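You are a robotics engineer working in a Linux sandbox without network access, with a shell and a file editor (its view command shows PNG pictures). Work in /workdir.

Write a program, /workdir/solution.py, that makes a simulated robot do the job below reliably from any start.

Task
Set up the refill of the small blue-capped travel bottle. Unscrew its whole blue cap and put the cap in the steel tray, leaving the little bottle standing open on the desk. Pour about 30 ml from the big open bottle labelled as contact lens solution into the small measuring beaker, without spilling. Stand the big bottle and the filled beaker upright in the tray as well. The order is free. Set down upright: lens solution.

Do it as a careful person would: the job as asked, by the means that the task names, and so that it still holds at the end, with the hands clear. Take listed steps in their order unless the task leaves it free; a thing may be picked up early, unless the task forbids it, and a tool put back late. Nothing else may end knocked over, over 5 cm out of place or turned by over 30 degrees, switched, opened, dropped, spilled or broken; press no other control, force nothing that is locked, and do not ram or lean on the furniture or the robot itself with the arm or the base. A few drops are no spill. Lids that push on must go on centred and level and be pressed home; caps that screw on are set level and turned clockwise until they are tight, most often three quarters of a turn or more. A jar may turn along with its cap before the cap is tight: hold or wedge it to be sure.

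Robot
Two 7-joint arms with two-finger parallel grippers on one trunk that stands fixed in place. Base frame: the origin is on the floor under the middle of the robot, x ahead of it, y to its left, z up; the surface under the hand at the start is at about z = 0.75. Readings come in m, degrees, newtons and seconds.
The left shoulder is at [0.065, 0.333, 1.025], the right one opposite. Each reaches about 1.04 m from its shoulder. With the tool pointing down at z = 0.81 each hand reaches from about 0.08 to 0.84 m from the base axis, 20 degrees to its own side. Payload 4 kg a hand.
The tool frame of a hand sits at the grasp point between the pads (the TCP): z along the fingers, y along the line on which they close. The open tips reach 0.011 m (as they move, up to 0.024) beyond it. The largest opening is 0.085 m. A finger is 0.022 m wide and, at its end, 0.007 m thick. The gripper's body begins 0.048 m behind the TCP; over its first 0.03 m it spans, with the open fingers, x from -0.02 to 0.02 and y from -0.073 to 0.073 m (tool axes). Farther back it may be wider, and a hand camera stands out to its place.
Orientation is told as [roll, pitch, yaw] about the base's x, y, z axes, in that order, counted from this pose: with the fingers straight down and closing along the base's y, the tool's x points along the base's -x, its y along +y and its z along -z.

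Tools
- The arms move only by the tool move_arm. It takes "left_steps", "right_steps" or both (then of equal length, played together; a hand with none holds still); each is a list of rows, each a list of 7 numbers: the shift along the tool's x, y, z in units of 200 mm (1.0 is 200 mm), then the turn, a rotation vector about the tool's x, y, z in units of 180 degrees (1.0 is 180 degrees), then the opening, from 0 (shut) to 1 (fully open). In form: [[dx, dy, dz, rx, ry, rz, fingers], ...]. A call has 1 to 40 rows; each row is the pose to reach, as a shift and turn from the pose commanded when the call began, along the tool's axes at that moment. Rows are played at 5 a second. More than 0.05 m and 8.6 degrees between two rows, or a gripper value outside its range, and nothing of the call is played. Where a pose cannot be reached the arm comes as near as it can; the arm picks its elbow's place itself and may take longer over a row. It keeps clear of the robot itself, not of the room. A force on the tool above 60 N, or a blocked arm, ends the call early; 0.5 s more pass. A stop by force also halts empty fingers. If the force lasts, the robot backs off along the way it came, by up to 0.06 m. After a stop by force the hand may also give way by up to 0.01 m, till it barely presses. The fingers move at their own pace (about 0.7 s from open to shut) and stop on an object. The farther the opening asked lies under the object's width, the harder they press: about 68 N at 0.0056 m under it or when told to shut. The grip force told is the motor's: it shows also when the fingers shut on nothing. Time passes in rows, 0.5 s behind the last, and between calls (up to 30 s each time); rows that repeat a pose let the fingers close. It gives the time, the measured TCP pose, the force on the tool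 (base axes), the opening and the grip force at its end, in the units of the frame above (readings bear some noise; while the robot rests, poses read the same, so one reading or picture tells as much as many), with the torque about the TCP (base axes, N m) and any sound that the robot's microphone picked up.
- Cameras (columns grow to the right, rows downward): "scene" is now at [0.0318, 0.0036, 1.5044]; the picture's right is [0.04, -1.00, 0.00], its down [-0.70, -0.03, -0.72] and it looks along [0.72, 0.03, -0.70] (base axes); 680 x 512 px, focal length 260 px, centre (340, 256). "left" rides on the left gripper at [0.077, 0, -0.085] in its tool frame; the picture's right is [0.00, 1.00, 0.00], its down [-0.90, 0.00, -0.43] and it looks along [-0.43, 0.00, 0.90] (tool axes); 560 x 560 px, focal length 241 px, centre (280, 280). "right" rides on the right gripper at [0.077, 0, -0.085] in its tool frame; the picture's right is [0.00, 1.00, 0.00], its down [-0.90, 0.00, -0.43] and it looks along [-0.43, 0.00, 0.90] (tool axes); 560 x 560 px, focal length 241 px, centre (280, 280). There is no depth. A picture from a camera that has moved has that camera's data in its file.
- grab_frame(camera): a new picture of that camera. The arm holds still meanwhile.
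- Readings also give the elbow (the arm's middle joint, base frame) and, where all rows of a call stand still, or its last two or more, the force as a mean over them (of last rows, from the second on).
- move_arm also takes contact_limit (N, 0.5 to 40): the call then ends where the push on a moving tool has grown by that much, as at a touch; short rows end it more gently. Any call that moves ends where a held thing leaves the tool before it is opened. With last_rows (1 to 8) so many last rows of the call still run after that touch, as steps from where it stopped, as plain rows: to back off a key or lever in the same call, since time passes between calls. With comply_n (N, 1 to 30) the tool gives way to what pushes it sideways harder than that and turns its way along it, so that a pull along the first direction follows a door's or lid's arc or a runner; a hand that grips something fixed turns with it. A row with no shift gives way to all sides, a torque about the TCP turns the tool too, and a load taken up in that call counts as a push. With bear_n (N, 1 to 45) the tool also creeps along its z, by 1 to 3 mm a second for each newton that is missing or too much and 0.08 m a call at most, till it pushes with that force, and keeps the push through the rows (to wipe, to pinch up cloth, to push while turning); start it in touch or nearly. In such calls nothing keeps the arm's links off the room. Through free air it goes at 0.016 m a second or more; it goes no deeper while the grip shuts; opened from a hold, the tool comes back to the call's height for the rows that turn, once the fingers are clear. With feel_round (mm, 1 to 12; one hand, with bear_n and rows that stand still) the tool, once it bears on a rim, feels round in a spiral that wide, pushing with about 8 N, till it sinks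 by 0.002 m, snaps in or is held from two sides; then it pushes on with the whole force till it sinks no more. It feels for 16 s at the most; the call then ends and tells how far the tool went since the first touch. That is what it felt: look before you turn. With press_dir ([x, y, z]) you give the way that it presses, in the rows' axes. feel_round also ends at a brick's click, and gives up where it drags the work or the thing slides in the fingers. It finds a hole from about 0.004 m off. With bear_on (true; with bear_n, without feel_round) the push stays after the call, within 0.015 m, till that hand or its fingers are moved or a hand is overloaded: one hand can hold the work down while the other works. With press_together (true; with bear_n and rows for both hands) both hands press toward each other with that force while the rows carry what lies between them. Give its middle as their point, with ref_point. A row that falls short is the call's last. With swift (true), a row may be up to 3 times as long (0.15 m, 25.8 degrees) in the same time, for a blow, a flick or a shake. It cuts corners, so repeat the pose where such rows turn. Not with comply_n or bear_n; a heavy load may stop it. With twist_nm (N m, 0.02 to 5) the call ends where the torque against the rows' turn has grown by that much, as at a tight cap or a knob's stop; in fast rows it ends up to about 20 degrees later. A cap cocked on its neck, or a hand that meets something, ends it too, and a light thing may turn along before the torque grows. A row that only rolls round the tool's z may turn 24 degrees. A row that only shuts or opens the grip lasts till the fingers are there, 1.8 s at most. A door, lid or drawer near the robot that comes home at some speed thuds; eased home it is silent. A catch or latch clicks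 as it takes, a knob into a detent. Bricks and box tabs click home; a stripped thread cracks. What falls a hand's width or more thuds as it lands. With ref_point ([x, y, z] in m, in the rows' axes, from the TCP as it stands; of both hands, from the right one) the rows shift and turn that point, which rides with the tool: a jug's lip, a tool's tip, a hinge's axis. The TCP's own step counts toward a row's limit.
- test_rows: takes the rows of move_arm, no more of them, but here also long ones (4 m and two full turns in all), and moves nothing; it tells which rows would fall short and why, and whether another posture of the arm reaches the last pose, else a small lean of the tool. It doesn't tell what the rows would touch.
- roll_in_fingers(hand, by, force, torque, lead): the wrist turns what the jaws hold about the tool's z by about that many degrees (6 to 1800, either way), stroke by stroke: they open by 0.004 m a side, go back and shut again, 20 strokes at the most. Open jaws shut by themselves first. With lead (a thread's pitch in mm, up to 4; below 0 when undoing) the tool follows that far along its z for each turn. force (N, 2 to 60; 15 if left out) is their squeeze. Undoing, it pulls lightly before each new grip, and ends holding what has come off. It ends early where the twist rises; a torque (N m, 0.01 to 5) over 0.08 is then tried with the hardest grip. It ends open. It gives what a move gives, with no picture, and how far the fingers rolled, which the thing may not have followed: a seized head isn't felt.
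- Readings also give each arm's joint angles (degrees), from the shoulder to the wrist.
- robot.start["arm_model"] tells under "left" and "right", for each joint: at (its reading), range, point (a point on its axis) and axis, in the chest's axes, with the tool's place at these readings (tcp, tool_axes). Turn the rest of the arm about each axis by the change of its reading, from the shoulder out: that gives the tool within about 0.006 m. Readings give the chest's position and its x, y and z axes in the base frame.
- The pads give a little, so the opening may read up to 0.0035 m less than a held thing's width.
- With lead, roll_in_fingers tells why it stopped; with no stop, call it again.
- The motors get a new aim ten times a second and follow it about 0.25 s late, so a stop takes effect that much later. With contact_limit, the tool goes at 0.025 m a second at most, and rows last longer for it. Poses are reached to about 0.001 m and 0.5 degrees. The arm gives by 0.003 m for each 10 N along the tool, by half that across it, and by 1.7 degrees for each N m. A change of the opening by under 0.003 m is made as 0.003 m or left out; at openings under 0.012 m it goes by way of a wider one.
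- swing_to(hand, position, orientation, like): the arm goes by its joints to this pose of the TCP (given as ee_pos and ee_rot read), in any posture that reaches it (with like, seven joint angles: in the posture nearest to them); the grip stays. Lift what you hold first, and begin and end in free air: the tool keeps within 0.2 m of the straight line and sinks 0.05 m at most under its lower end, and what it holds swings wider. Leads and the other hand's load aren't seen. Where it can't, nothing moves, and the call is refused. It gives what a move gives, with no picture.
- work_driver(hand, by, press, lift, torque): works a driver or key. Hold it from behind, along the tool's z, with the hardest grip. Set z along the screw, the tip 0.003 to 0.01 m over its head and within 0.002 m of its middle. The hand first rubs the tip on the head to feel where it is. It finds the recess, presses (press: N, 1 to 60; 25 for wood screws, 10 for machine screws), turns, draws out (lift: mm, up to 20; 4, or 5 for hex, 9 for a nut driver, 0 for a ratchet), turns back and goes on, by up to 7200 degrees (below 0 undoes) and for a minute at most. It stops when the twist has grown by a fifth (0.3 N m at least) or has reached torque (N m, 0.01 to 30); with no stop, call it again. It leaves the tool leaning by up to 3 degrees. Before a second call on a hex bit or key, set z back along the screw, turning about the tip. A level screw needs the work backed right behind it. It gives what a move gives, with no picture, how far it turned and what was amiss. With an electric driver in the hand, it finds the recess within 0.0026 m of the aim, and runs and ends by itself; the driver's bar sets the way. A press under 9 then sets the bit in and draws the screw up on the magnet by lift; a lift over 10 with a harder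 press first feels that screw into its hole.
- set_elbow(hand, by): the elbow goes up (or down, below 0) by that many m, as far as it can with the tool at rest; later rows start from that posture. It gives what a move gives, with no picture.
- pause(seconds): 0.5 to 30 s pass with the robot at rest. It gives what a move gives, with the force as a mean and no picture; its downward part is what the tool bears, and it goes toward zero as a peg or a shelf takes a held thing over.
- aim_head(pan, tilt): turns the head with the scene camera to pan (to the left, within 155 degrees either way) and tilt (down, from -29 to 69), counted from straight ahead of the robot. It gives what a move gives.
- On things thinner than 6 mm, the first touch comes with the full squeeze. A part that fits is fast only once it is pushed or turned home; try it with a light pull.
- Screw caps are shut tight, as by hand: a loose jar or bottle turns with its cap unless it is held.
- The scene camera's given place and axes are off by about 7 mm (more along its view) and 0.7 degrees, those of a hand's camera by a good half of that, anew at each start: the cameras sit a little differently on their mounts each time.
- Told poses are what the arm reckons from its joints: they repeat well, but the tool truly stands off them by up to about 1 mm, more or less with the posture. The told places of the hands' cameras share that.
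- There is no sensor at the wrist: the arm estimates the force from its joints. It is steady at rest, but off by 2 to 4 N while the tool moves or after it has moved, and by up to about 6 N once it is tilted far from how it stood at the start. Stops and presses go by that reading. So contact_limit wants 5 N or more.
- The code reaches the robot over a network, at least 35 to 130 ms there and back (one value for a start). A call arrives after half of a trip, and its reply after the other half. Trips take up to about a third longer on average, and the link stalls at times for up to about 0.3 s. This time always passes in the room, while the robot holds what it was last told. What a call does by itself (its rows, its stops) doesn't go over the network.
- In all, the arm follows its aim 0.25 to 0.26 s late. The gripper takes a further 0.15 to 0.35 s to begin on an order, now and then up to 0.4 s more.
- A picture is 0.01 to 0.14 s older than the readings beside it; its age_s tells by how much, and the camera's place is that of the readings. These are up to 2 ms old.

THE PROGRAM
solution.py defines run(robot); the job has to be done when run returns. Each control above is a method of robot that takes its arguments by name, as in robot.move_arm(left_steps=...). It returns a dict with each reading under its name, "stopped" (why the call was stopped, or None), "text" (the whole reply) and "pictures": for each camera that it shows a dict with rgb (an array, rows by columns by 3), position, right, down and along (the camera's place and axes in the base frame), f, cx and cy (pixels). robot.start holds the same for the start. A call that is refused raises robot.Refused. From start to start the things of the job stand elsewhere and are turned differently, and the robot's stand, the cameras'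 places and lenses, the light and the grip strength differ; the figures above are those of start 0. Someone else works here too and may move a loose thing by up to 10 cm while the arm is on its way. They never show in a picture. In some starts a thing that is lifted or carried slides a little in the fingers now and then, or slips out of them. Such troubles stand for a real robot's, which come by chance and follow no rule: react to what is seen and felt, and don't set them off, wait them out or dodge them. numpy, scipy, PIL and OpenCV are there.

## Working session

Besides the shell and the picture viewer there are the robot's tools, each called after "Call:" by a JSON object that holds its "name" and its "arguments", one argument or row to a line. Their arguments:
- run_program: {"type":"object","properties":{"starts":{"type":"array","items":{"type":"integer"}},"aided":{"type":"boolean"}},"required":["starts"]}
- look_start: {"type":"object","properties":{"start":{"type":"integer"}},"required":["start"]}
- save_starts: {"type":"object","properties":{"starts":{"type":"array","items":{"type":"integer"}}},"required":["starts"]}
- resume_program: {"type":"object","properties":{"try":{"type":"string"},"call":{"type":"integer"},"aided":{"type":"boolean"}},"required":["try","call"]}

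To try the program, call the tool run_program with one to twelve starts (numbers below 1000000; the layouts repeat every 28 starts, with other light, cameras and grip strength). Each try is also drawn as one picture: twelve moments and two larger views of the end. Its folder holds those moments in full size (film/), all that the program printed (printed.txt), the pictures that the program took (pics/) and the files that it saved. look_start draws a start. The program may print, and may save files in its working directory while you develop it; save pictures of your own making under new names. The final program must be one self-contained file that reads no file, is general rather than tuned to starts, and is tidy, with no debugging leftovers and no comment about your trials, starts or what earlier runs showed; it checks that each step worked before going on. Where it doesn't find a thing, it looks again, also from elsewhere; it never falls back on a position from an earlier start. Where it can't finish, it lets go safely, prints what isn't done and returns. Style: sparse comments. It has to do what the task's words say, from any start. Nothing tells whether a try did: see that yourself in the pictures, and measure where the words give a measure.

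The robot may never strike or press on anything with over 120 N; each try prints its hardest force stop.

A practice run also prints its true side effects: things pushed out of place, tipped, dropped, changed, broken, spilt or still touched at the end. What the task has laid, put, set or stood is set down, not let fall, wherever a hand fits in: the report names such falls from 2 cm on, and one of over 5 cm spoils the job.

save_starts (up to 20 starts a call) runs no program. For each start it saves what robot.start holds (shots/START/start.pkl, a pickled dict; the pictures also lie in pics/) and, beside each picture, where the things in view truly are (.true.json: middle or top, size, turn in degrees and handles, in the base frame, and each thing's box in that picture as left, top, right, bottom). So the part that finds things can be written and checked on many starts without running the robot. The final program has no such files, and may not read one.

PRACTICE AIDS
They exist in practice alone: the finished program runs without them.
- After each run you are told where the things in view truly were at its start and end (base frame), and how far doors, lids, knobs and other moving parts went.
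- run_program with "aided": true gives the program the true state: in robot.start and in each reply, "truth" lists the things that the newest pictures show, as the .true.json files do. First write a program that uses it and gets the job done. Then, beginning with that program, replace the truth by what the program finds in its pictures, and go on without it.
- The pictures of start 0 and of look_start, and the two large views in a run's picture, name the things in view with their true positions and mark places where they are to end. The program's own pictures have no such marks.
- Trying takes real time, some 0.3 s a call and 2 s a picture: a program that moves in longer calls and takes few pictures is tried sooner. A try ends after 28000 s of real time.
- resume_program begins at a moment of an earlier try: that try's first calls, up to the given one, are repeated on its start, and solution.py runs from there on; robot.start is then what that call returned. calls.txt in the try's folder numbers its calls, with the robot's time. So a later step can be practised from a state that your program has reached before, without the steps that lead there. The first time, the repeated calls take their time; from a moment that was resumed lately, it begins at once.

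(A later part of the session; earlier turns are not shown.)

```bash
cd /workdir; sed -n 1,420p src/b_see.py
```

```text
# Mixes of red, green and blue in which edges are looked for.
PALE = ((0.0, 0.3, 0.7),)
COLOUR, FAINT = (((gain, 0.0, 0.0), (0.0, gain, 0.0), (0.0, 0.0, gain)) for gain in (0.6, 1.4))


def section(z, a, b, n, power=2.0):
    """Points round a level superellipse."""
    c, s = a * np.cos(np.arange(n) * 2 * np.pi / n), b * np.sin(np.arange(n) * 2 * np.pi / n)
    scale = (np.abs(c / a) ** power + np.abs(s / b) ** power) ** (-1 / power)
    return np.column_stack([c * scale, s * scale, np.full(n, z)])


def loop(points):
    """A short wire through each point of a closed line."""
    tangents = np.roll(points, -1, 0) - np.roll(points, 1, 0)
    return np.stack([points - tangents * 0.05, points + tangents * 0.05], 1)


def line(start, end, n):
    points = np.linspace(start, end, n + 1, axis=-2)
    return np.stack([points[..., :-1, :], points[..., 1:, :]], -2)


def pad_wires(half):
    one = np.concatenate([line((0.0095, half + 0.0005, 0.0093), (0.0095, half + 0.005, 0.0093), 4),
                          line((0.007, half, 0.0103), (-0.006, half, 0.0103), 6),
                          line((-0.0105, half, 0.005), (-0.0105, half, -0.022), 10),
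                          line((0.0105, half + 0.0067, 0.006), (0.0105, half + 0.0067, -0.001), 3)])
    return np.concatenate([one, one * [1, -1, 1]])


def climb(score, start, steps, reach=2, rounds=3):
    """The best place near start and its score: a grid of so many steps each way, then finer ones."""
    best = np.array(start, float)
    for k in range(rounds):
        spans = [np.arange(-n, n + 1) * step / 2 ** k if step else [0.0]
                 for step, n in zip(steps, np.broadcast_to(1 if k else reach, len(steps)))]
        tried = best + np.array(list(itertools.product(*spans)))
        values = np.concatenate([score(tried[at:at + 4000]) for at in range(0, len(tried), 4000)])
        best = tried[values.argmax()]
    return best, float(values.max())


class View:
    """A picture, its camera, and maps of its edges, bright lines and tints. What balls hide is blanked."""

    def __init__(self, picture, position, balls=()):
        self.rgb, self.position, self.maps = picture["rgb"].astype(np.float32), position, {}
        self.axes = np.column_stack([picture["right"], picture["down"], picture["along"]])
        self.f, self.centre = picture["f"], np.float32([picture["cx"], picture["cy"]]) - 0.5
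        self.free = self.past(balls)

    def past(self, balls):
        """One where the camera looks past all the balls, else nought."""
        height, width = self.rgb.shape[:2]
        pixels = np.dstack(np.meshgrid(np.arange(1.5, width, 4), np.arange(1.5, height, 4)))
        rays = np.dstack([(pixels - self.centre) / self.f, np.ones(pixels.shape[:2])]) @ self.axes.T
        rays /= np.linalg.norm(rays, axis=2, keepdims=True)
        free = np.ones(rays.shape[:2], np.float32)
        for *centre, radius in balls:
            away = centre - self.position
            if away @ away > 1.5 * radius ** 2:
                free[rays @ away > np.sqrt(away @ away - radius ** 2)] = 0
        return cv2.resize(free, (width, height))

    def without(self, balls):
        blanked = copy.copy(self)
        blanked.free, blanked.maps = self.free * self.past(balls), {}
        return blanked

    def pixels(self, local):
        return self.centre + np.float32(self.f) * local[..., :2] / np.maximum(local[..., 2:], np.float32(0.01))

    def sample(self, image, points):
        """Values of a map at a table of points in the base frame."""
        return cv2.remap(image, self.pixels(np.float32((points - self.position) @ self.axes)), None, cv2.INTER_LINEAR)

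    def map(self, make, *arguments):
        if (make, arguments) not in self.maps:
            self.maps[make, arguments] = make(self, *arguments)
        return self.maps[make, arguments]

    def edges(self, blur, mixes):
        """How strongly and which way the picture steps at each pixel, as a doubled angle."""
        tensor = 0
        for mix in mixes:
            grey = cv2.GaussianBlur(self.rgb @ np.float32(mix), (0, 0), 0.6)
            gx, gy = cv2.Scharr(grey, -1, 1, 0) / 32, cv2.Scharr(grey, -1, 0, 1) / 32
            tensor = tensor + np.dstack([gx * gx - gy * gy, 2 * gx * gy, gx * gx + gy * gy])
        tensor = cv2.GaussianBlur(tensor, (0, 0), blur)
        contrast = (tensor[..., 2] + cv2.GaussianBlur(tensor[..., 2], (0, 0), 2 * blur + 1)) / 2 + 6
        return tensor * np.float32([1, 1, 0]) * (self.free / contrast)[..., None]

    def ridges(self, blur):
        """Like edges, for thin bright lines."""
        grey = cv2.GaussianBlur(self.rgb @ np.float32(PALE[0]), (0, 0), blur)
        xx, yy, xy = (cv2.Sobel(grey, -1, *order) * (-blur ** 2 / 4) for order in ((2, 0), (0, 2), (1, 1)))
        contrast = np.sqrt(cv2.GaussianBlur(xx * xx + yy * yy + 2 * xy * xy, (0, 0), 3 * blur)) + 3
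        return np.dstack([(xx - yy) / 2, xy, (xx + yy) / 2]) * (self.free / contrast)[..., None]

    def tint(self):
        """Blue against red: low on wood, about nought on glass and steel, high on the cap."""
        red, green, blue = np.moveaxis(np.log(cv2.GaussianBlur(self.rgb, (0, 0), 0.7) + 4), -1, 0)
        return 0.6 * blue + 0.4 * green - red

    def spots(self):
        """One on small things that are not wood, else nought; wide glare doesn't count."""
        tint = self.map(View.tint)
        ground = cv2.morphologyEx(cv2.medianBlur(tint, 5), cv2.MORPH_OPEN, np.ones((27, 27), np.uint8))
        return np.float32((tint > -0.55) & (tint > cv2.blur(ground, (9, 9)) + 0.2))


class Sight:
    """Compares a view with a model at many poses; each method gives one mean for each pose."""

    def __init__(self, view, feet, axes, blur):
        self.view, self.blur, self.on_steel = view, blur, feet[:, 2] > (DESK + TRAY_FLOOR) / 2
        self.turns = np.float32(np.swapaxes(axes, -1, -2) @ view.axes)
        self.shifts = np.float32((feet - view.position) @ view.axes)[:, None]
        self.eye = -(self.turns @ np.swapaxes(self.shifts, 1, 2))[..., 0]

    def within(self, origin, axes):
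        """The same for a model that has this origin and these axes in the poses."""
        moved = copy.copy(self)
        moved.shifts, moved.turns = self.shifts + np.float32([origin]) @ self.turns, np.float32(axes.T) @ self.turns
        moved.eye = np.float32((self.eye - origin) @ axes)
        return moved

    def pixels(self, points):
        return self.view.pixels(np.float32(points) @ self.turns + self.shifts)

    def along(self, image, wires):
        first, last = self.pixels(wires[..., 0, :]), self.pixels(wires[..., 1, :])
        dx, dy = np.moveaxis(last - first, -1, 0)
        a, b, c = np.moveaxis(cv2.remap(image, (first + last) / 2, None, cv2.INTER_LINEAR), -1, 0)
        return (c + (a * (dy * dy - dx * dx) - 2 * b * dx * dy) / (dx * dx + dy * dy + 1e-9)).mean(-1)

    def edge(self, wires, mixes=PALE):
        return self.along(self.view.map(View.edges, self.blur, mixes), wires)

    def ridge(self, wires, thickness=0.0):
        width = thickness * self.view.f / np.linalg.norm(self.eye[len(self.eye) // 2] - wires.mean((0, 1)))
        return self.along(self.view.map(View.ridges, round(2 * max(self.blur + 0.2, 0.45 * width)) / 2), wires)

    def tints(self, points):
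        pixels, images = self.pixels(points), (self.view.map(View.tint), self.view.free)
        return [cv2.remap(image, pixels, None, cv2.INTER_LINEAR) for image in images]

    def tint(self, points, low, high):
        """The share of the points that lie on a tint above the ramp from low to high."""
        tint, free = self.tints(points)
        return (np.clip((tint - low) / (high - low), 0, 1) * free + (1 - free) / 2).mean(-1)

    def paler(self, inner, outer):
        """The share of the inner points that are nearer to grey than their outer ones, less that of the others."""
        (inside, free), (outside, also_free) = self.tints(inner), self.tints(outer)
        paling = (outside - inside) * outside / (0.17 * outside ** 2 + 0.008)
        return (np.clip(paling, -1, 1) * free * also_free).mean(-1)

    def bluer(self, inner, outer):
        """The share of the outer points that the inner ones outdo in blue, if these are blue at all."""
        (inside, free), (outside, also_free) = self.tints(inner), self.tints(outer)
        inside = inside.mean(-1, keepdims=True)
        share = (np.clip((inside - outside) / 0.25, 0, 1) * also_free + (1 - also_free) / 2).mean(-1)
        return share * np.clip((inside[:, 0] + 0.05) / 0.5, 0, 1) * free.mean(-1)

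    def sides(self, lower, upper, n):
        """The two lines that bound, from here, the wall between two sections."""
        across = (self.eye[:, :1] * upper[:, 1] - self.eye[:, 1:2] * upper[:, 0]) / \
            ((self.eye[:, :2] ** 2).sum(1, keepdims=True) - self.eye[:, :2] @ upper[:, :2].T + 1e-9)
        return np.concatenate([line(lower[k], upper[k], n) for k in (across.argmin(1), across.argmax(1))], 1)

    def half(self, points, side):
        """The half of a section that bounds a bottom (1) or a top (-1) from here."""
        middle = (self.eye[:, :2] @ points[:, :2].T * side * np.sign(self.eye[:, 2:] - points[0, 2])).argmax(1)
        return loop(points)[(middle[:, None] + np.arange(-len(points) // 4, len(points) // 4 + 1)) % len(points)]

    def halo(self, z, radius, n=10):
        """Points on a circle round the axis that faces the camera."""
        toward = self.eye - UP * z
        across = np.cross(toward, UP) + 1e-6
        basis = np.stack([across, np.cross(toward, across)], 1)
        return section(0, radius, radius, n)[:, :2] @ (basis / np.linalg.norm(basis, axis=2, keepdims=True)) + UP * z


def flask(z, n=32):
    return section(z, 0.0407, 0.0215, n, 3.6)


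def circle(z, radius, n=24):
    return section(z, radius, radius, n)


def neck_match(s):
    rings = ((0.5, flask(0.17), 0.0018), (0.3, circle(0.192, 0.0141), 0.0022), (0.2, circle(0.185, 0.0128), 0.0018))
    return sum(weight * s.ridge(loop(ring), thickness) for weight, ring, thickness in rings)


def bottle_match(s):
    walls, base = s.sides(flask(0.01), flask(0.16), 7), s.half(flask(0.003, 16), 1)
    return 0.6 * neck_match(s) + 0.3 * s.edge(walls) + 0.1 * s.edge(base)


def rim_match(s):
    return s.ridge(loop(circle(0.0623, 0.0245, 32)))


def beaker_match(s):
    outline = s.edge(s.sides(circle(0.004, 0.021), circle(0.056, 0.0247), 4)) + s.edge(loop(circle(0.001, 0.0203, 16)))
    return 0.5 * rim_match(s) + 0.25 * outline + 0.3 * (s.tint(s.halo(0.031, 0.012, 6), -0.7, -0.3) - 1)


def blue_match(s, bottom):
    lower, upper = circle(bottom, 0.0115), circle(bottom + 0.0255, 0.0115)
    outline = np.concatenate([s.sides(lower, upper, 5), s.half(lower, 1), s.half(upper, -1)], 1)
    inside, outside = s.halo(bottom + 0.013, 0.006, 6), s.halo(bottom + 0.013, 0.024)
    return 0.5 * s.edge(outline, COLOUR) + 0.6 * s.bluer(inside, outside)


def lid_match(s):
    return blue_match(s, 0.064)


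def glass_match(s, neck):
    """The body of the little bottle, and its neck if that is bare. On steel only the outline shows."""
    def outline(more):
        foot, shoulder, collar, mouth = (circle(z, radius + more, 16) for z, radius in (
            (0.001 - more, 0.0137), (0.056, 0.0137), (0.066, 0.0097), (0.08 + more, 0.0097)))
        parts = [s.sides(foot, shoulder, 7), s.half(foot, 1)[:, 1:-1]]
        return np.concatenate(parts + ([s.sides(collar, mouth, 4), s.half(mouth, -1)[:, 2:-2]] if neck else []), 1)

    on_wood = 0.6 * s.edge(outline(0.0)) + 0.5 * s.paler(outline(-0.002)[:, :, 0], outline(0.003)[:, :, 0])
    return np.where(s.on_steel, 1.1 * s.edge(outline(0.0), FAINT), on_wood) if s.on_steel.any() else on_wood


def travel_match(s):
    return lid_match(s) * (0.6 + 0.4 * glass_match(s, False))


def tray_match(s):
    inside, rim, outside = (section(0.017, *np.add(TRAY_HALVES, more), 48, 14.0) for more in (-0.008, 0, 0.01))
    return 0.6 * s.edge(loop(rim), COLOUR) + 0.6 * (s.tint(inside, -0.7, -0.1) - s.tint(outside, -0.7, -0.1))


MATCHES = {"bottle": bottle_match, "beaker": beaker_match, "travel": travel_match,
           "vial": lambda s: glass_match(s, True), "cap": lambda s: blue_match(s, 0.0)}
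HELD_MATCHES = {"bottle": neck_match, "beaker": beaker_match, "travel": lid_match}


def match_for(kind, lying):
    model = Thing(kind, np.zeros(3), 0.0, lying)
    return lambda s: MATCHES[kind](s.within(model.bottom, model.axes))


def scores(view, match, poses, blur):
    """Scores for poses (x, y, z, yaw)."""
    return match(Sight(view, poses[:, :3], Rotation.from_rotvec(np.radians(poses[:, 3:]) * UP).as_matrix(), blur))


def settle(view, match, pose, height, shifts, spins, reach):
    """Fits a model to a close view, by steps of these shifts and of these turns about its top.

    Returns how far the top went, the model's axes and the score.
    """
    foot, axes = pose
    shifts, spins = np.array(shifts), np.radians(np.reshape(spins, (-1, 3)))

    def place(amounts):
        turned = Rotation.from_rotvec(amounts[:, len(shifts):] @ spins).as_matrix() @ axes
        return foot + amounts[:, :len(shifts)] @ shifts + (axes[:, 2] - turned[:, :, 2]) * height, turned

    best, steps = np.zeros(len(reach)), np.ones(len(reach))
    best, _ = climb(lambda amounts: match(Sight(view, *place(amounts), 1.6)), best, steps, reach, 1)
    best, score = climb(lambda amounts: match(Sight(view, *place(amounts), 0.8)), best, steps / 2, 2, 3)
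    return best[:len(shifts)] @ shifts, place(best[None])[1][0], score


def wood_at(views, points):
    """Where any of the views shows bare wood."""
    return np.any([(view.sample(view.map(View.tint), points) < -0.55) & (view.sample(view.free, points) > 0.9)
                   for view in views], 0)


def search(views, match, grid, yaws, wanted, play):
    """Finds the wanted cell on which the views agree best, each with some play; gives each one's pose and score."""
    step = grid[1, 0, 0] - grid[0, 0, 0]
    disc = cv2.getStructuringElement(cv2.MORPH_ELLIPSE, (2 * round(play / step) + 1,) * 2)
    cells = cv2.dilate(np.uint8(wanted), disc) > 0
    if not cells.any():
        return np.zeros((len(views), 4)), np.zeros(len(views))
    maps = np.full((len(yaws), len(views), *cells.shape), -1, np.float32)
    for (i, yaw), (j, view) in itertools.product(enumerate(yaws), enumerate(views)):
        poses = np.column_stack([grid[cells], np.full(cells.sum(), yaw)])
        maps[i, j][cells] = np.concatenate([scores(view, match, part, 0.8)
                                            for part in np.array_split(poses, len(poses) // 4000 + 1)])
    agreed = np.array([np.mean([cv2.dilate(one, disc) for one in by_view], 0) for by_view in maps])
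    i, row, column = np.unravel_index(np.where(wanted, agreed, -9).argmax(), agreed.shape)
    close = np.linalg.norm(grid - grid[row, column], axis=2) <= play + step
    steps = (step / 2, step / 2, 0, np.ptp(yaws) / len(yaws) / 3)
    found = [climb(lambda poses: scores(view, match, poses, 0.6), (*grid[close][one[close].argmax()], yaws[i]), steps)
             for view, one in zip(views, maps[i])]
    return [np.array(part) for part in zip(*found)]


def blend(poses, weights):
    """The weighted mean of poses (x, y, z, yaw) whose yaws lie close."""
    return np.average(poses, 0, np.clip(weights, 0.01, None) ** 2)


CAMERAS = ("left", "right", "scene")
# For each thing: the height of a part that is not wood coloured, and the least scores from afar and from close by.
LOOKS = {"bottle": (0.02, 0.52, 0.5), "beaker": (0.03, 0.57, 0.5), "travel": (0.077, 0.68, 0.62),
         "vial": (0.03, 0.62, 0.6), "cap": (0.013, 0.7, 0.6)}
# The heights of the beaker's millilitre marks.
MARKS = {0: 0.0017, 20: 0.017, 40: 0.0309, 60: 0.0438}


class Scene:
    """What the cameras have shown of the desk."""

    def __init__(self, robot, hands):
        self.robot, self.hands = robot, {hand.name: hand for hand in hands}
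        self.mounts, self.head_shift = dict.fromkeys(self.hands, HAND_CAMERA), None
        self.kinds, self.things, self.tray = ["bottle", "beaker", "travel"], {}, None
        self.seen, self.doubted = set(), set()
        x, y = np.meshgrid(np.arange(0.28, 1.22, 0.004), np.arange(-0.72, 0.68, 0.004), indexing="ij")
        self.grid, self.desk = np.dstack([x, y, np.full(x.shape, DESK)]), (x < 1.05) & (y > -0.5)
        self.walls = self.relief = Relief(self.grid, np.where(self.desk, (x > 0.4) * 0.215, np.inf))

    def view(self, camera, masked=True):
        picture = self.robot.grab_frame(camera=camera)["pictures"][camera]
        if camera in self.hands:
            p, R = self.hands[camera].pose
            position = p + R @ self.mounts[camera]
        else:
            position = np.array(picture["position"]) + (0 if self.head_shift is None else self.head_shift)
        return View(picture, position, [ball for hand in self.hands.values() for ball in hand.balls()] * masked)

    def calibrate(self, hand):
        """Finds where a hand's camera truly sits from the look of the open fingers."""
        view, (p, R), pads = self.view(hand.name, masked=False), hand.pose, pad_wires(hand.gap / 2)
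        shift = np.zeros(3)
        for blur, step, reach, rounds in ((1.5, 0.002, 8, 1), (0.6, 0.0006, 3, 4)):
            shift, _ = climb(lambda shifts: Sight(view, p - shifts @ R.T, R, blur).edge(pads, COLOUR),
                             shift, [step] * 3, reach, rounds)
        self.mounts[hand.name] = self.mounts[hand.name] + shift

    def over_tray(self, points, margin=0.0):
        return beyond_rim(self.tray, points[..., 0], points[..., 1]) < margin

    def floor_at(self, points):
        return np.where(self.over_tray(points), TRAY_FLOOR, DESK)

    def around(self, place, radius):
        return np.linalg.norm(self.grid[..., :2] - place[:2], axis=2) < radius

    def find_tray(self, views):
        """The first time, the head's view (the last one) is also shifted to agree with those of the hands."""
        bare = cv2.erode(np.uint8(~wood_at(views, self.grid)), np.ones((21, 21), np.uint8)) > 0
        wanted = bare & self.desk & self.around(vec(0.55, 0.0), 0.4) & (self.grid[..., 0] > 0.37)
        poses, marks = search(views, tray_match, self.grid, np.arange(0, 180, 7.5), wanted, 0.02)
        note("tray", len(marks), poses, marks)
        if marks.mean() < 0.55:
            return None
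        pose = blend(poses, np.append(marks[:-1], marks[-1] * (self.head_shift is not None)))
        if self.head_shift is None:
            self.head_shift = (pose - poses[-1])[:3]
            views[-1].position = views[-1].position + self.head_shift
        return pose[:2], pose[3] % 180

    def tray_has_moved(self):
        view, (middle, yaw) = self.view("scene"), self.tray
        (_, here), (pose, best) = (climb(lambda poses: scores(view, tray_match, poses, 1.0), (*middle, DESK, yaw),
                                         (0.006, 0.006, 0, 6), reach) for reach in (1, (20, 20, 0, 3)))
        note("  tray check", here, best)
        if best > here + 0.15:
            self.tray = pose[:2], pose[3] % 180
        return best > here + 0.15

    def places_for(self, kind, views, grid, lying):
        """The cells in which a thing may be: near where it was if it lies or is faint, else off the bare wood."""
        if lying or kind == "vial":
            wanted = self.around(self.things[kind].foot, 0.2)
        else:
            wanted = cv2.dilate(np.uint8(~wood_at(views, grid + UP * LOOKS[kind][0])), None) > 0
        for other in self.seen.intersection(self.kinds[:self.kinds.index(kind)]):
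            for x, y, radius, _ in self.things[other].cylinders():
                wanted &= ~self.around(vec(x, y), radius + 0.008)
        return wanted & self.desk

    def find(self, kind, views, reach=None, fallen=False):
        """Looks for a thing within reach of where it was, or else widely, there also lying if it may have fallen."""
        grid, known, found = np.dstack([self.grid[..., :2], self.floor_at(self.grid)]), self.things.get(kind), []
        for lying in [known.lying] if reach else [False] + [True] * bool(fallen and known and kind in FALLEN):
            wanted = self.around(known.foot, reach) if reach else self.places_for(kind, views, grid, lying)
            yaws = np.arange(0, 360, 15.0) if lying else np.arange(0, 180, 20.0) if kind == "bottle" else [0.0]
            poses, marks = search(views, match_for(kind, lying), grid, yaws, wanted, 0.01)
            pose = blend(poses, marks)
            found.append((marks.mean(), np.sort(marks)[-2:], Thing(kind, pose[:3], pose[3], lying)))
            note("find", kind, reach, lying, pose, marks, np.sort(marks)[-2:].mean())
        _, best_two, thing = max(found, key=lambda one: one[0])
        least = LOOKS[kind][1]
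        if best_two.mean() < least and not (reach and best_two[-1] > least + 0.05):
            return False
        if not known or np.abs(thing.foot - known.foot).max() > 0.005 or thing.lying or known.lying or \
                kind == "bottle" and abs(wrap(thing.yaw - known.yaw, 180)) > 10:
            self.things[kind] = thing
        return True

    def survey(self, views):
        """Finds the tray and the things of the job from afar. The bare vial is too faint for a wide search."""
        self.tray, self.seen = self.find_tray(views), set()
        for kind in self.kinds if self.tray else []:
            if kind in self.things and self.find(kind, views, 0.008) or kind != "vial" and self.find(kind, views):
                self.seen.add(kind)
        self.seen -= self.doubted.intersection(FALLEN)

    def blanked(self, views):
```

```bash
cd /workdir; sed -n 420,520p src/b_see.py; cat src/c_plan.py
```

```text
    def blanked(self, views):
        """The views without the tray's rim and the things seen, whose edges outshine those of clear plastic."""
        rim = section(0.012, *np.add(TRAY_HALVES, -0.003), 120, 14.0) @ turn(UP, self.tray[1]).T + (*self.tray[0], DESK)
        balls = [(*point, 0.012) for point in rim] + [ball for kind in self.seen for ball in self.things[kind].balls()]
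        return [view.without(balls) for view in views]

    def hunt(self, views):
        """Looks for what is missing in closer views."""
        self.tray = self.tray or self.find_tray(views)
        for kind in self.missing() if self.tray else []:
            if self.find(kind, self.blanked(views) if kind == "vial" else views, fallen=True):
                self.seen.add(kind)
                self.doubted.discard(kind)

    def stands(self, kind):
        return kind in self.seen and not self.things[kind].lying

    def missing(self):
        return [kind for kind in self.kinds if kind not in self.seen]

    def map_room(self, views):
        """The wood ends at the walls; what two views show on it, and none denies, lies about."""
        wood, x, y = wood_at(views, self.grid), self.grid[:, 0, 0], self.grid[0, :, 1]
        back = x[wood[:, np.abs(y) < 0.35].mean(1) > 0.3].max(initial=0.9)
        right = y[wood[(x > 0.6) & (x < back - 0.05)].mean(0) > 0.3].min(initial=-0.4)
        self.desk = (x[:, None] < back - 0.02) & (y > right)
        balls = [ball + [0, 0, 0, 0.008] for kind in self.seen for ball in self.things[kind].balls()]
        seen = [view.free * view.past(balls) for view in views]
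        heights, column = np.zeros(wood.shape), ~self.over_tray(self.grid, 0.02) & (x[:, None] > self.tray[0][0] - 0.06)
        for height in np.arange(0.012, 0.1, 0.01):
            points = self.grid + UP * height
            sees = np.array([view.sample(mask, points) > 0.9 for view, mask in zip(views, seen)])
            shows = np.array([cv2.dilate(view.sample(view.map(View.spots), points), None) > 0.5 for view in views])
            column &= (sees.sum(0) >= 2) & (shows | ~sees).all(0)
            heights[column] = height
        self.walls, self.relief = (Relief(self.grid, np.where(self.desk, h, np.inf)) for h in (0.0, heights))
        self.heights = heights  # note(

    def look(self, kind, camera):
        """Whether a thing still stands about where it was, by a close view or else by the other cameras."""
        thing = self.things[kind]
        spins = [UP * 4] * (kind == "bottle" or thing.lying)
        shift, axes, score = settle(self.view(camera), match_for(kind, thing.lying), (thing.foot, turn(UP, thing.yaw)),
                                    0.0, np.eye(3)[:2] * 0.002, spins, [8, 8] + [3] * len(spins))
        note("  look", kind, shift, score)
        if score < LOOKS[kind][2]:
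            self.doubted.add(kind)
            return self.find(kind, [self.view(other) for other in CAMERAS if other != camera], 0.008)
        self.things[kind] = Thing(kind, thing.foot + shift, bearing(axes[:, 0]), thing.lying)
        self.doubted.discard(kind)
        return True

    def see_hold(self, hand, view=None):
        """Notes how far off its place a held thing sits; False if that can't be seen."""
        if not hand.hold.watched:
            return False
        hold, (p, R), view = hand.hold, hand.pose, view or self.view(hand.name, masked=False)
        axes, closing = R @ hold.axes, R[:, 1]
        shifts = np.array([axes[:, 2], np.cross(closing, axes[:, 2]), closing / 2]) * 0.002
        fits = []
        for offset, reach in ((hold.offset, [2, 2, 1, 1]), (hold.axes[:, 2] * -0.02, [13, 3, 0, 3])):
            shift, _, score = settle(view, HELD_MATCHES[hold.thing.kind], (p + R @ (hold.foot + offset), axes),
                                     hold.thing.height, shifts, [closing * 3], reach)
            fits.append((score - 0.1 * len(fits), offset + shift @ R))
        score, offset = max(fits, key=lambda fit: fit[0])
        note("  hold", hold.thing.kind, offset * 1000, fits[0][0], fits[1][0])
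        if score > 0.38:
            hold.offset = offset
        return score > 0.38

    def centre_cap(self, camera, foot, axes):
        """The foot of the held travel bottle, as the camera over its cap sees it."""
        shift, _, score = settle(self.view(camera, masked=False), lid_match, (foot, axes), 0.0,
                                 axes.T[:2] * 0.002, [], [4, 4])
        note("  cap seen", shift @ axes * 1000, score)
        if score < 0.45:
            raise Trouble("the cap is not under the hand")
        return foot + shift

    def gauge(self, view):
        """The millilitres in the beaker, from the highest level edge on its far wall. Notes where it stands."""
        beaker = self.things["beaker"]
        shift, _, score = settle(view, rim_match, (beaker.foot, np.eye(3)), 0.0, np.eye(3) * 0.0015, [], [7, 7, 2])
        if score < 0.55:
            self.doubted.add("beaker")
            raise Trouble("the beaker is not under the bottle")
        foot = beaker.foot + shift
        beaker.foot = vec(*foot[:2], beaker.foot[2])
        heights = np.arange(-0.004, 0.046, 0.0004)
        angles = np.radians(bearing(foot - view.position) + np.linspace(-50, 50, 41))
        radii = 0.0202 + 0.071 * heights[:, None]
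        wall = foot + np.dstack([radii * np.cos(angles), radii * np.sin(angles), heights[:, None] + 0 * angles])
        wall = np.log(view.sample(cv2.GaussianBlur(view.rgb, (0, 0), 0.6), wall) + 10)
        steps = np.percentile(np.linalg.norm(ndimage.gaussian_filter(wall, (2, 2, 0), (1, 0, 0)), axis=2), 40, axis=1)
        level = heights[steps > 0.015].max(initial=0.0) - 0.0012
        note("  gauge", shift * 1000, score, level * 1000)
        return float(np.interp(level, list(MARKS.values()), list(MARKS)))


# How each thing is gripped: height of the grip, how far short of its axis, opening on the way in, width.
GRIPS = {
    "neck": (0.206, 0.0, 0.06, 0.027),
    "body": (0.145, 0.008, FULL_GAP, 0.043),
    "beaker": (0.049, 0.002, 0.076, 0.049),
    "travel": (0.036, 0.008, 0.06, 0.028),
    "cap": (0.026, 0.0, 0.05, 0.025),
}
LIFT = 0.046
CAP_GRIP, STROKE, PITCH = 0.087, 60, 0.003
MOUTH, MOUTH_RADIUS = 0.212, 0.011


def grip_pose(grip, thing, az, dip):
    """For a thing that lies, dip is what it will be once the thing stands."""
    height, short = GRIPS[grip][:2]
    if thing.lying:
        return thing.foot + heading(thing.yaw) * (height - thing.height / 2) + UP * 0.028, aim(az, 90 + dip)
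    return thing.foot + UP * height - heading(az) * short, aim(az, dip)


def gripped(grip, thing, az):
    """The thing as the fingers turn it: they square up all but a neck."""
    return thing if grip == "neck" else Thing(thing.kind, thing.foot, az, thing.lying)


def carried(pose, foot, goal, spin):
    """The tool pose after the thing that it holds has gone from foot to goal and turned by spin."""
    return goal + spin @ (pose[0] - foot), spin @ pose[1]


def cheapest(routes):
    return min(filter(None, routes), key=lambda route: route.cost, default=None)


def unscrewing_poses(foot, axes):
    top = foot - axes[:, 2] * CAP_GRIP
    first, last = (top, axes @ turn(UP, STROKE / 2)), (top, axes @ turn(UP, -STROKE / 2))
    return [raised(backed(first, 0.1)), backed(first, 0.1), first, last, backed(last, 0.06)]


class Planner:
    def __init__(self, robot):
        self.robot, self.readings = robot, dict(robot.start)
        self.left, self.right = (Hand(robot, self.readings, name) for name in ("left", "right"))
        self.scene = Scene(robot, (self.left, self.right))
        self.things = self.scene.things

    def other(self, hand):
        return self.right if hand is self.left else self.left

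    def room(self, hand, without=(), other=None):
        cylinders = [c for kind, thing in self.things.items() if kind not in without for c in thing.cylinders()]
        return Room(self.scene.relief, self.scene.tray, cylinders, self.other(hand).balls() if other is None else other)

    def tray_spot(self, ahead, left):
        middle, yaw = self.scene.tray
        return vec(*middle, TRAY_FLOOR) + heading(yaw - 90) * ahead + heading(yaw) * left

    def in_tray(self, kind):
        return self.scene.stands(kind) and all(self.scene.over_tray(vec(x, y), -0.008 - radius)
                                               for x, y, radius, _ in self.things[kind].cylinders())

    def approach(self, grip, kind, az, dip):
        grasp = grip_pose(grip, self.things[kind], az, dip)
        return [raised(backed(grasp, 0.12)), backed(grasp, 0.12), backed(grasp, 0.06), grasp]

    def approach_legs(self, hand, grip, kind):
        opening = GRIPS[grip][2]
        return [(self.room(hand), opening, False)] * 2 + [(self.room(hand, [kind]), opening, False)] * 2

    def transfer(self, hand, grip, kind, options):
        """The best way to put a thing elsewhere, of options (az, dip, the thing as it is to be, cost)."""
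        routes = []
        for (az, dip), group in itertools.groupby(options, lambda option: option[:2]):
            inward, thing = self.approach(grip, kind, az, dip), gripped(grip, self.things[kind], az)
            grasp = inward[-1]
            load = in_tool(thing.balls(), grasp)
            for _, _, goal, cost in group:
                down = carried(grasp, thing.bottom, goal.bottom, goal.axes @ thing.axes.T)
                for lift in (LIFT, 0.08, 0.11):
                    poses = inward + [backed(grasp, up=lift), backed(down, up=lift - goal.foot[2] + thing.foot[2]),
                                      down, backed(down, 0.07), raised(backed(down, 0.07))]
                    routes.append(Route(poses, cost + (lift - LIFT) * 30, load, grip=grip, kind=kind, az=az, dip=dip,
                                        goal=goal))
        opening, width = GRIPS[grip][2:]
        room = self.room(hand, [kind])
        legs = self.approach_legs(hand, grip, kind) + [(room, width, True)] * 3 + [(room, opening, False)] * 2
        return hand.choose(routes, legs, self.room(hand))

    def bottle_is_staged(self):
        return self.in_tray("bottle") and abs(wrap(self.things["bottle"].yaw - 90, 180)) < 20

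    def plan_bottle(self):
        """By the neck into the tray, with its narrow side to the left hand if that can be done in one go."""
        bottle, goals, plans = self.things["bottle"], [], []
        for off, half in itertools.product((0, -12, 12), (-180, 0, 180)):
            spin = wrap(self.scene.tray[1] + off - bottle.yaw, 180) + half
            goals.append((-0.062, 0.025, spin, abs(off) / 20))
        if not self.in_tray("bottle"):
            goals += [(left, 0.0, spin, 3.5 + left * 8) for left in (-0.062, 0.0, 0.062) for spin in range(-90, 91, 30)]
        goals = [(Thing("bottle", self.tray_spot(ahead, left), bottle.yaw + spin), cost + abs(spin) / 150)
                 for left, ahead, spin, cost in goals if abs(spin) < 150]
        for hand in (self.right, self.left):
            radial = bearing(bottle.foot - hand.chain.shoulder)
            options = [(radial + off, dip, goal, cost + abs(off) / 80 + (90 - dip) / 120)
                       for off in range(-60, 61, 15) for dip in (15, 28, 42, 58, 75, 90) for goal, cost in goals]
            plans.append(self.transfer(hand, "neck", "bottle", options))
        return cheapest(plans)

    def plan_move(self, kind, grip, spots, dips, best_dip):
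        """A round thing from where it stands to one of the spots, each given with a cost."""
        plans = []
        for hand in (self.left, self.right):
            radial = bearing(self.things[kind].foot - hand.chain.shoulder)
            options = [(radial + off, dip, Thing(kind, spot, radial + off + spin),
                        cost + abs(off) / 80 + abs(dip - best_dip) / 60 + abs(spin) / 150)
                       for off in range(-60, 61, 12) for dip in dips
                       for spot, cost in spots for spin in range(-90, 91, 30)]
            plans.append(self.transfer(hand, grip, kind, options))
        return cheapest(plans)

    def plan_beaker(self):
        return self.plan_move("beaker", "beaker", [(self.tray_spot(-0.02, 0.075), 0.0)], (22, 32, 43, 55, 70, 85), 55)

    def plan_raising(self, kind, spots):
        """Stands a fallen thing up on one of the spots, or for want of a way lays it nearer, its top to the robot."""
        thing, plans, grip = self.things[kind], [], "beaker" if kind == "beaker" else "travel"
        for hand in (self.left, self.right):
            radial = bearing(thing.foot - hand.chain.shoulder)
            stood = [(Thing(kind, spot, bearing(spot - hand.chain.shoulder) + off), cost + abs(off) / 80)
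                     for spot, cost in spots for off in range(-60, 61, 20)]
            nearer = self.desk_spots(thing.foot - heading(radial) * 0.06)
            laid = [(Thing(kind, spot, radial + 180 + off, True), cost + 6 + abs(off) / 60)
                    for spot, cost in nearer for off in range(-90, 91, 30)]
            options = [(thing.yaw + skew, dip, goal, cost + abs(skew) / 15 + abs(dip) / 90)
                       for skew in (0, -22, 22, -42, 42) for dip in (-45, -20, 22, 32, 45)
                       for goal, cost in laid + stood * (dip > 0)]
            plans.append(self.transfer(hand, grip, kind, options))
        return cheapest(plans)

    def desk_spots(self, near):
        """Places on the desk round a point, and behind the tray, each with a cost."""
        spots = [near] + [near + heading(az) * 0.07 for az in range(0, 360, 90)]
        spots += [self.tray_spot(0.22, left) for left in (0.0, 0.12)]
        return [(vec(*spot[:2], DESK), 10 * np.linalg.norm(spot - near)) for spot in spots
                if not self.scene.over_tray(spot, 0.06) and spot[0] > self.scene.tray[0][0]]

    def plan_cap(self):
        """The left hand brings the travel bottle to where the right hand can turn its cap."""
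        travel = self.things["travel"]
        stations = []
        for ahead, left, up, az, lean in itertools.product((0.0, 0.08, 0.16), (-0.04, 0.04, 0.1, 0.18),
                                                           (0.008, 0.042, 0.09), (-80, -55, -30), (0, 20, 35)):
            if up < 0.02 and (ahead or lean or left > 0.05):
                continue
            foot, spin = self.tray_spot(ahead, left) + UP * up, turn(heading(az + 90), lean)
            stations.append(Route(unscrewing_poses(foot, spin @ aim(az, 90)), ahead * 5 + up * 15 + lean / 20,
                                  foot=foot, az=az, lean=lean, spin=spin))
        room = self.room(self.right, ["travel"], other=[])
        stations = self.right.rank(stations, [(room, 0.045, False)] * 5)
        best = {}
        for station in stations:
            best.setdefault((tuple(station.foot), station.az, station.lean), station)
        radial, routes = bearing(travel.foot - self.left.chain.shoulder), []
        for az, dip in itertools.product(radial + np.arange(-48, 49, 12), (19, 24)):
            inward = self.approach("travel", "travel", az, dip)
            grasp = inward[-1]
            for station, lift in itertools.product(best.values(), (LIFT, 0.08)):
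                level = carried(grasp, travel.foot, station.foot, turn(UP, station.az - az))
                there = carried(grasp, travel.foot, station.foot, station.spin @ turn(UP, station.az - az))
                poses = inward + [backed(grasp, up=lift), raised(level, grasp[0][2] + lift), there]
                cost = station.cost + abs(az - radial) / 80 + abs(dip - 21) / 8 + (lift - LIFT) * 30
                routes.append(Route(poses, cost, in_tool(travel.balls(), grasp), grip="travel", kind="travel",
                                    az=az, dip=dip, station=station))
        legs = self.approach_legs(self.left, "travel", "travel") + [(self.room(self.left, ["travel"]), 0.028, True)] * 3
        return self.left.choose(routes, legs, self.room(self.left))

    def pouring_pose(self, grasp, toward, spin, tilt):
        """The tool pose that holds the bottle, turned by spin and tilted, with its lip just over the beaker."""
        bottle, beaker = self.things["bottle"], self.things["beaker"]
        axes = turn(heading(toward + 90), tilt) @ turn(UP, spin)
        lip = axes @ UP * MOUTH + turn(heading(toward + 90), tilt) @ heading(toward) * MOUTH_RADIUS
        clear_of_desk = DESK + 0.04 + 0.045 * np.sin(np.radians(tilt)) + lip[2]
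        height = max(beaker.foot[2] + beaker.height + 0.016, clear_of_desk)
        foot = vec(*beaker.foot[:2], height) - heading(toward) * 0.008 - lip
        return carried(grasp, bottle.foot, foot, axes)

    def plan_pour(self):
        if not (self.bottle_is_staged() and self.in_tray("beaker")):
            return None
        bottle, beaker, routes = self.things["bottle"], self.things["beaker"], []
        narrow_side = wrap(bottle.yaw + 90, 180)
        for az, dip in itertools.product((narrow_side - 90, narrow_side + 90), (6, 14, 22)):
            inward = self.approach("body", "bottle", az, dip)
            grasp = inward[-1]
            for toward, sideways in itertools.product(range(-180, 180, 12), (-70, -58, -45, 45, 58, 70)):
                spin = wrap(toward + sideways - az)
                if abs(spin) > 60:
                    continue
                upright = carried(grasp, bottle.foot, beaker.foot - heading(toward) * 0.13, turn(UP, spin))
                tilted = [self.pouring_pose(grasp, toward, spin, tilt) for tilt in (45, 65, 80, 92, 112)]
                for lift in (0.04, 0.085):
                    poses = inward + [backed(grasp, up=lift), backed(upright, up=lift)] + tilted
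                    cost = abs(abs(sideways) - 58) / 20 + abs(spin) / 90 + abs(dip - 12) / 12 + (lift - 0.04) * 30
                    routes.append(Route(poses, cost, in_tool(bottle.balls(), grasp), grip="body", kind="bottle",
                                        az=az, dip=dip, toward=toward, spin=spin))
        legs = self.approach_legs(self.left, "body", "bottle") + [(self.room(self.left, ["bottle"]), 0.043, True)] * 4
        legs += [(self.room(self.left, ["bottle", "beaker"]), 0.043, True)] * 3
        return self.left.choose(routes, legs, self.room(self.left))

    def cap_spots(self):
        """Places in the tray that leave room for the big bottle and the beaker, each with a cost."""
        return [(self.tray_spot(ahead, left), cost) for ahead, left, cost in (
            (-0.043, -0.05, 0.0), (-0.043, -0.09, 0.1), (-0.043, -0.01, 0.3), (0.043, 0.05, 0.2), (0.043, 0.09, 0.2),
            (0.0, 0.015, 1.0), (0.04, -0.09, 4.0), (-0.04, 0.09, 4.0))]

    def plan_loose_cap(self):
        return self.plan_move("cap", "cap", self.cap_spots(), (55, 70, 90), 90)

    def plan_homecoming(self, home):
        if "vial" not in self.scene.seen:
            return None
        if self.things["vial"].lying:
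            others = [(spot, cost + 2) for spot, cost in self.desk_spots(home)[1:]]
            return self.plan_raising("vial", [(home, 0.0)] + others)
        return self.plan_move("vial", "travel", [(home, 0.0)], (22, 32, 45), 32)

    def plan_cap_down(self):
        """From where the right hand holds the cap to a free spot of the tray, or for want of one to the desk."""
        now, routes = self.right.pose, []
        spots = self.cap_spots() + [(self.tray_spot(ahead, left) - UP * (TRAY_FLOOR - DESK), 15.0)
                                    for ahead, left in ((0.0, -0.19), (0.14, -0.1))]
        leans, lifts = [(0, 0), (12, 90), (12, 135), (22, 90), (22, 135)], (0.0, 0.1, 0.17)
        for (goal, cost), az, (lean, about), lift in itertools.product(spots, range(-180, 180, 20), leans, lifts):
            down = goal + UP * 0.022, turn(heading(about), -lean) @ aim(az, 90)
            height = now[0][2] + lift
            poses = [now, raised(now, height), raised(down, height), down, raised(down)]
            routes.append(Route(poses, cost + lean / 8 + lift * 10, self.right.hold.balls, goal=goal))
        room = self.room(self.right, ["cap"])
        return self.right.choose(routes, [(room, 0.025, True)] * 4 + [(room, 0.04, False)])
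```

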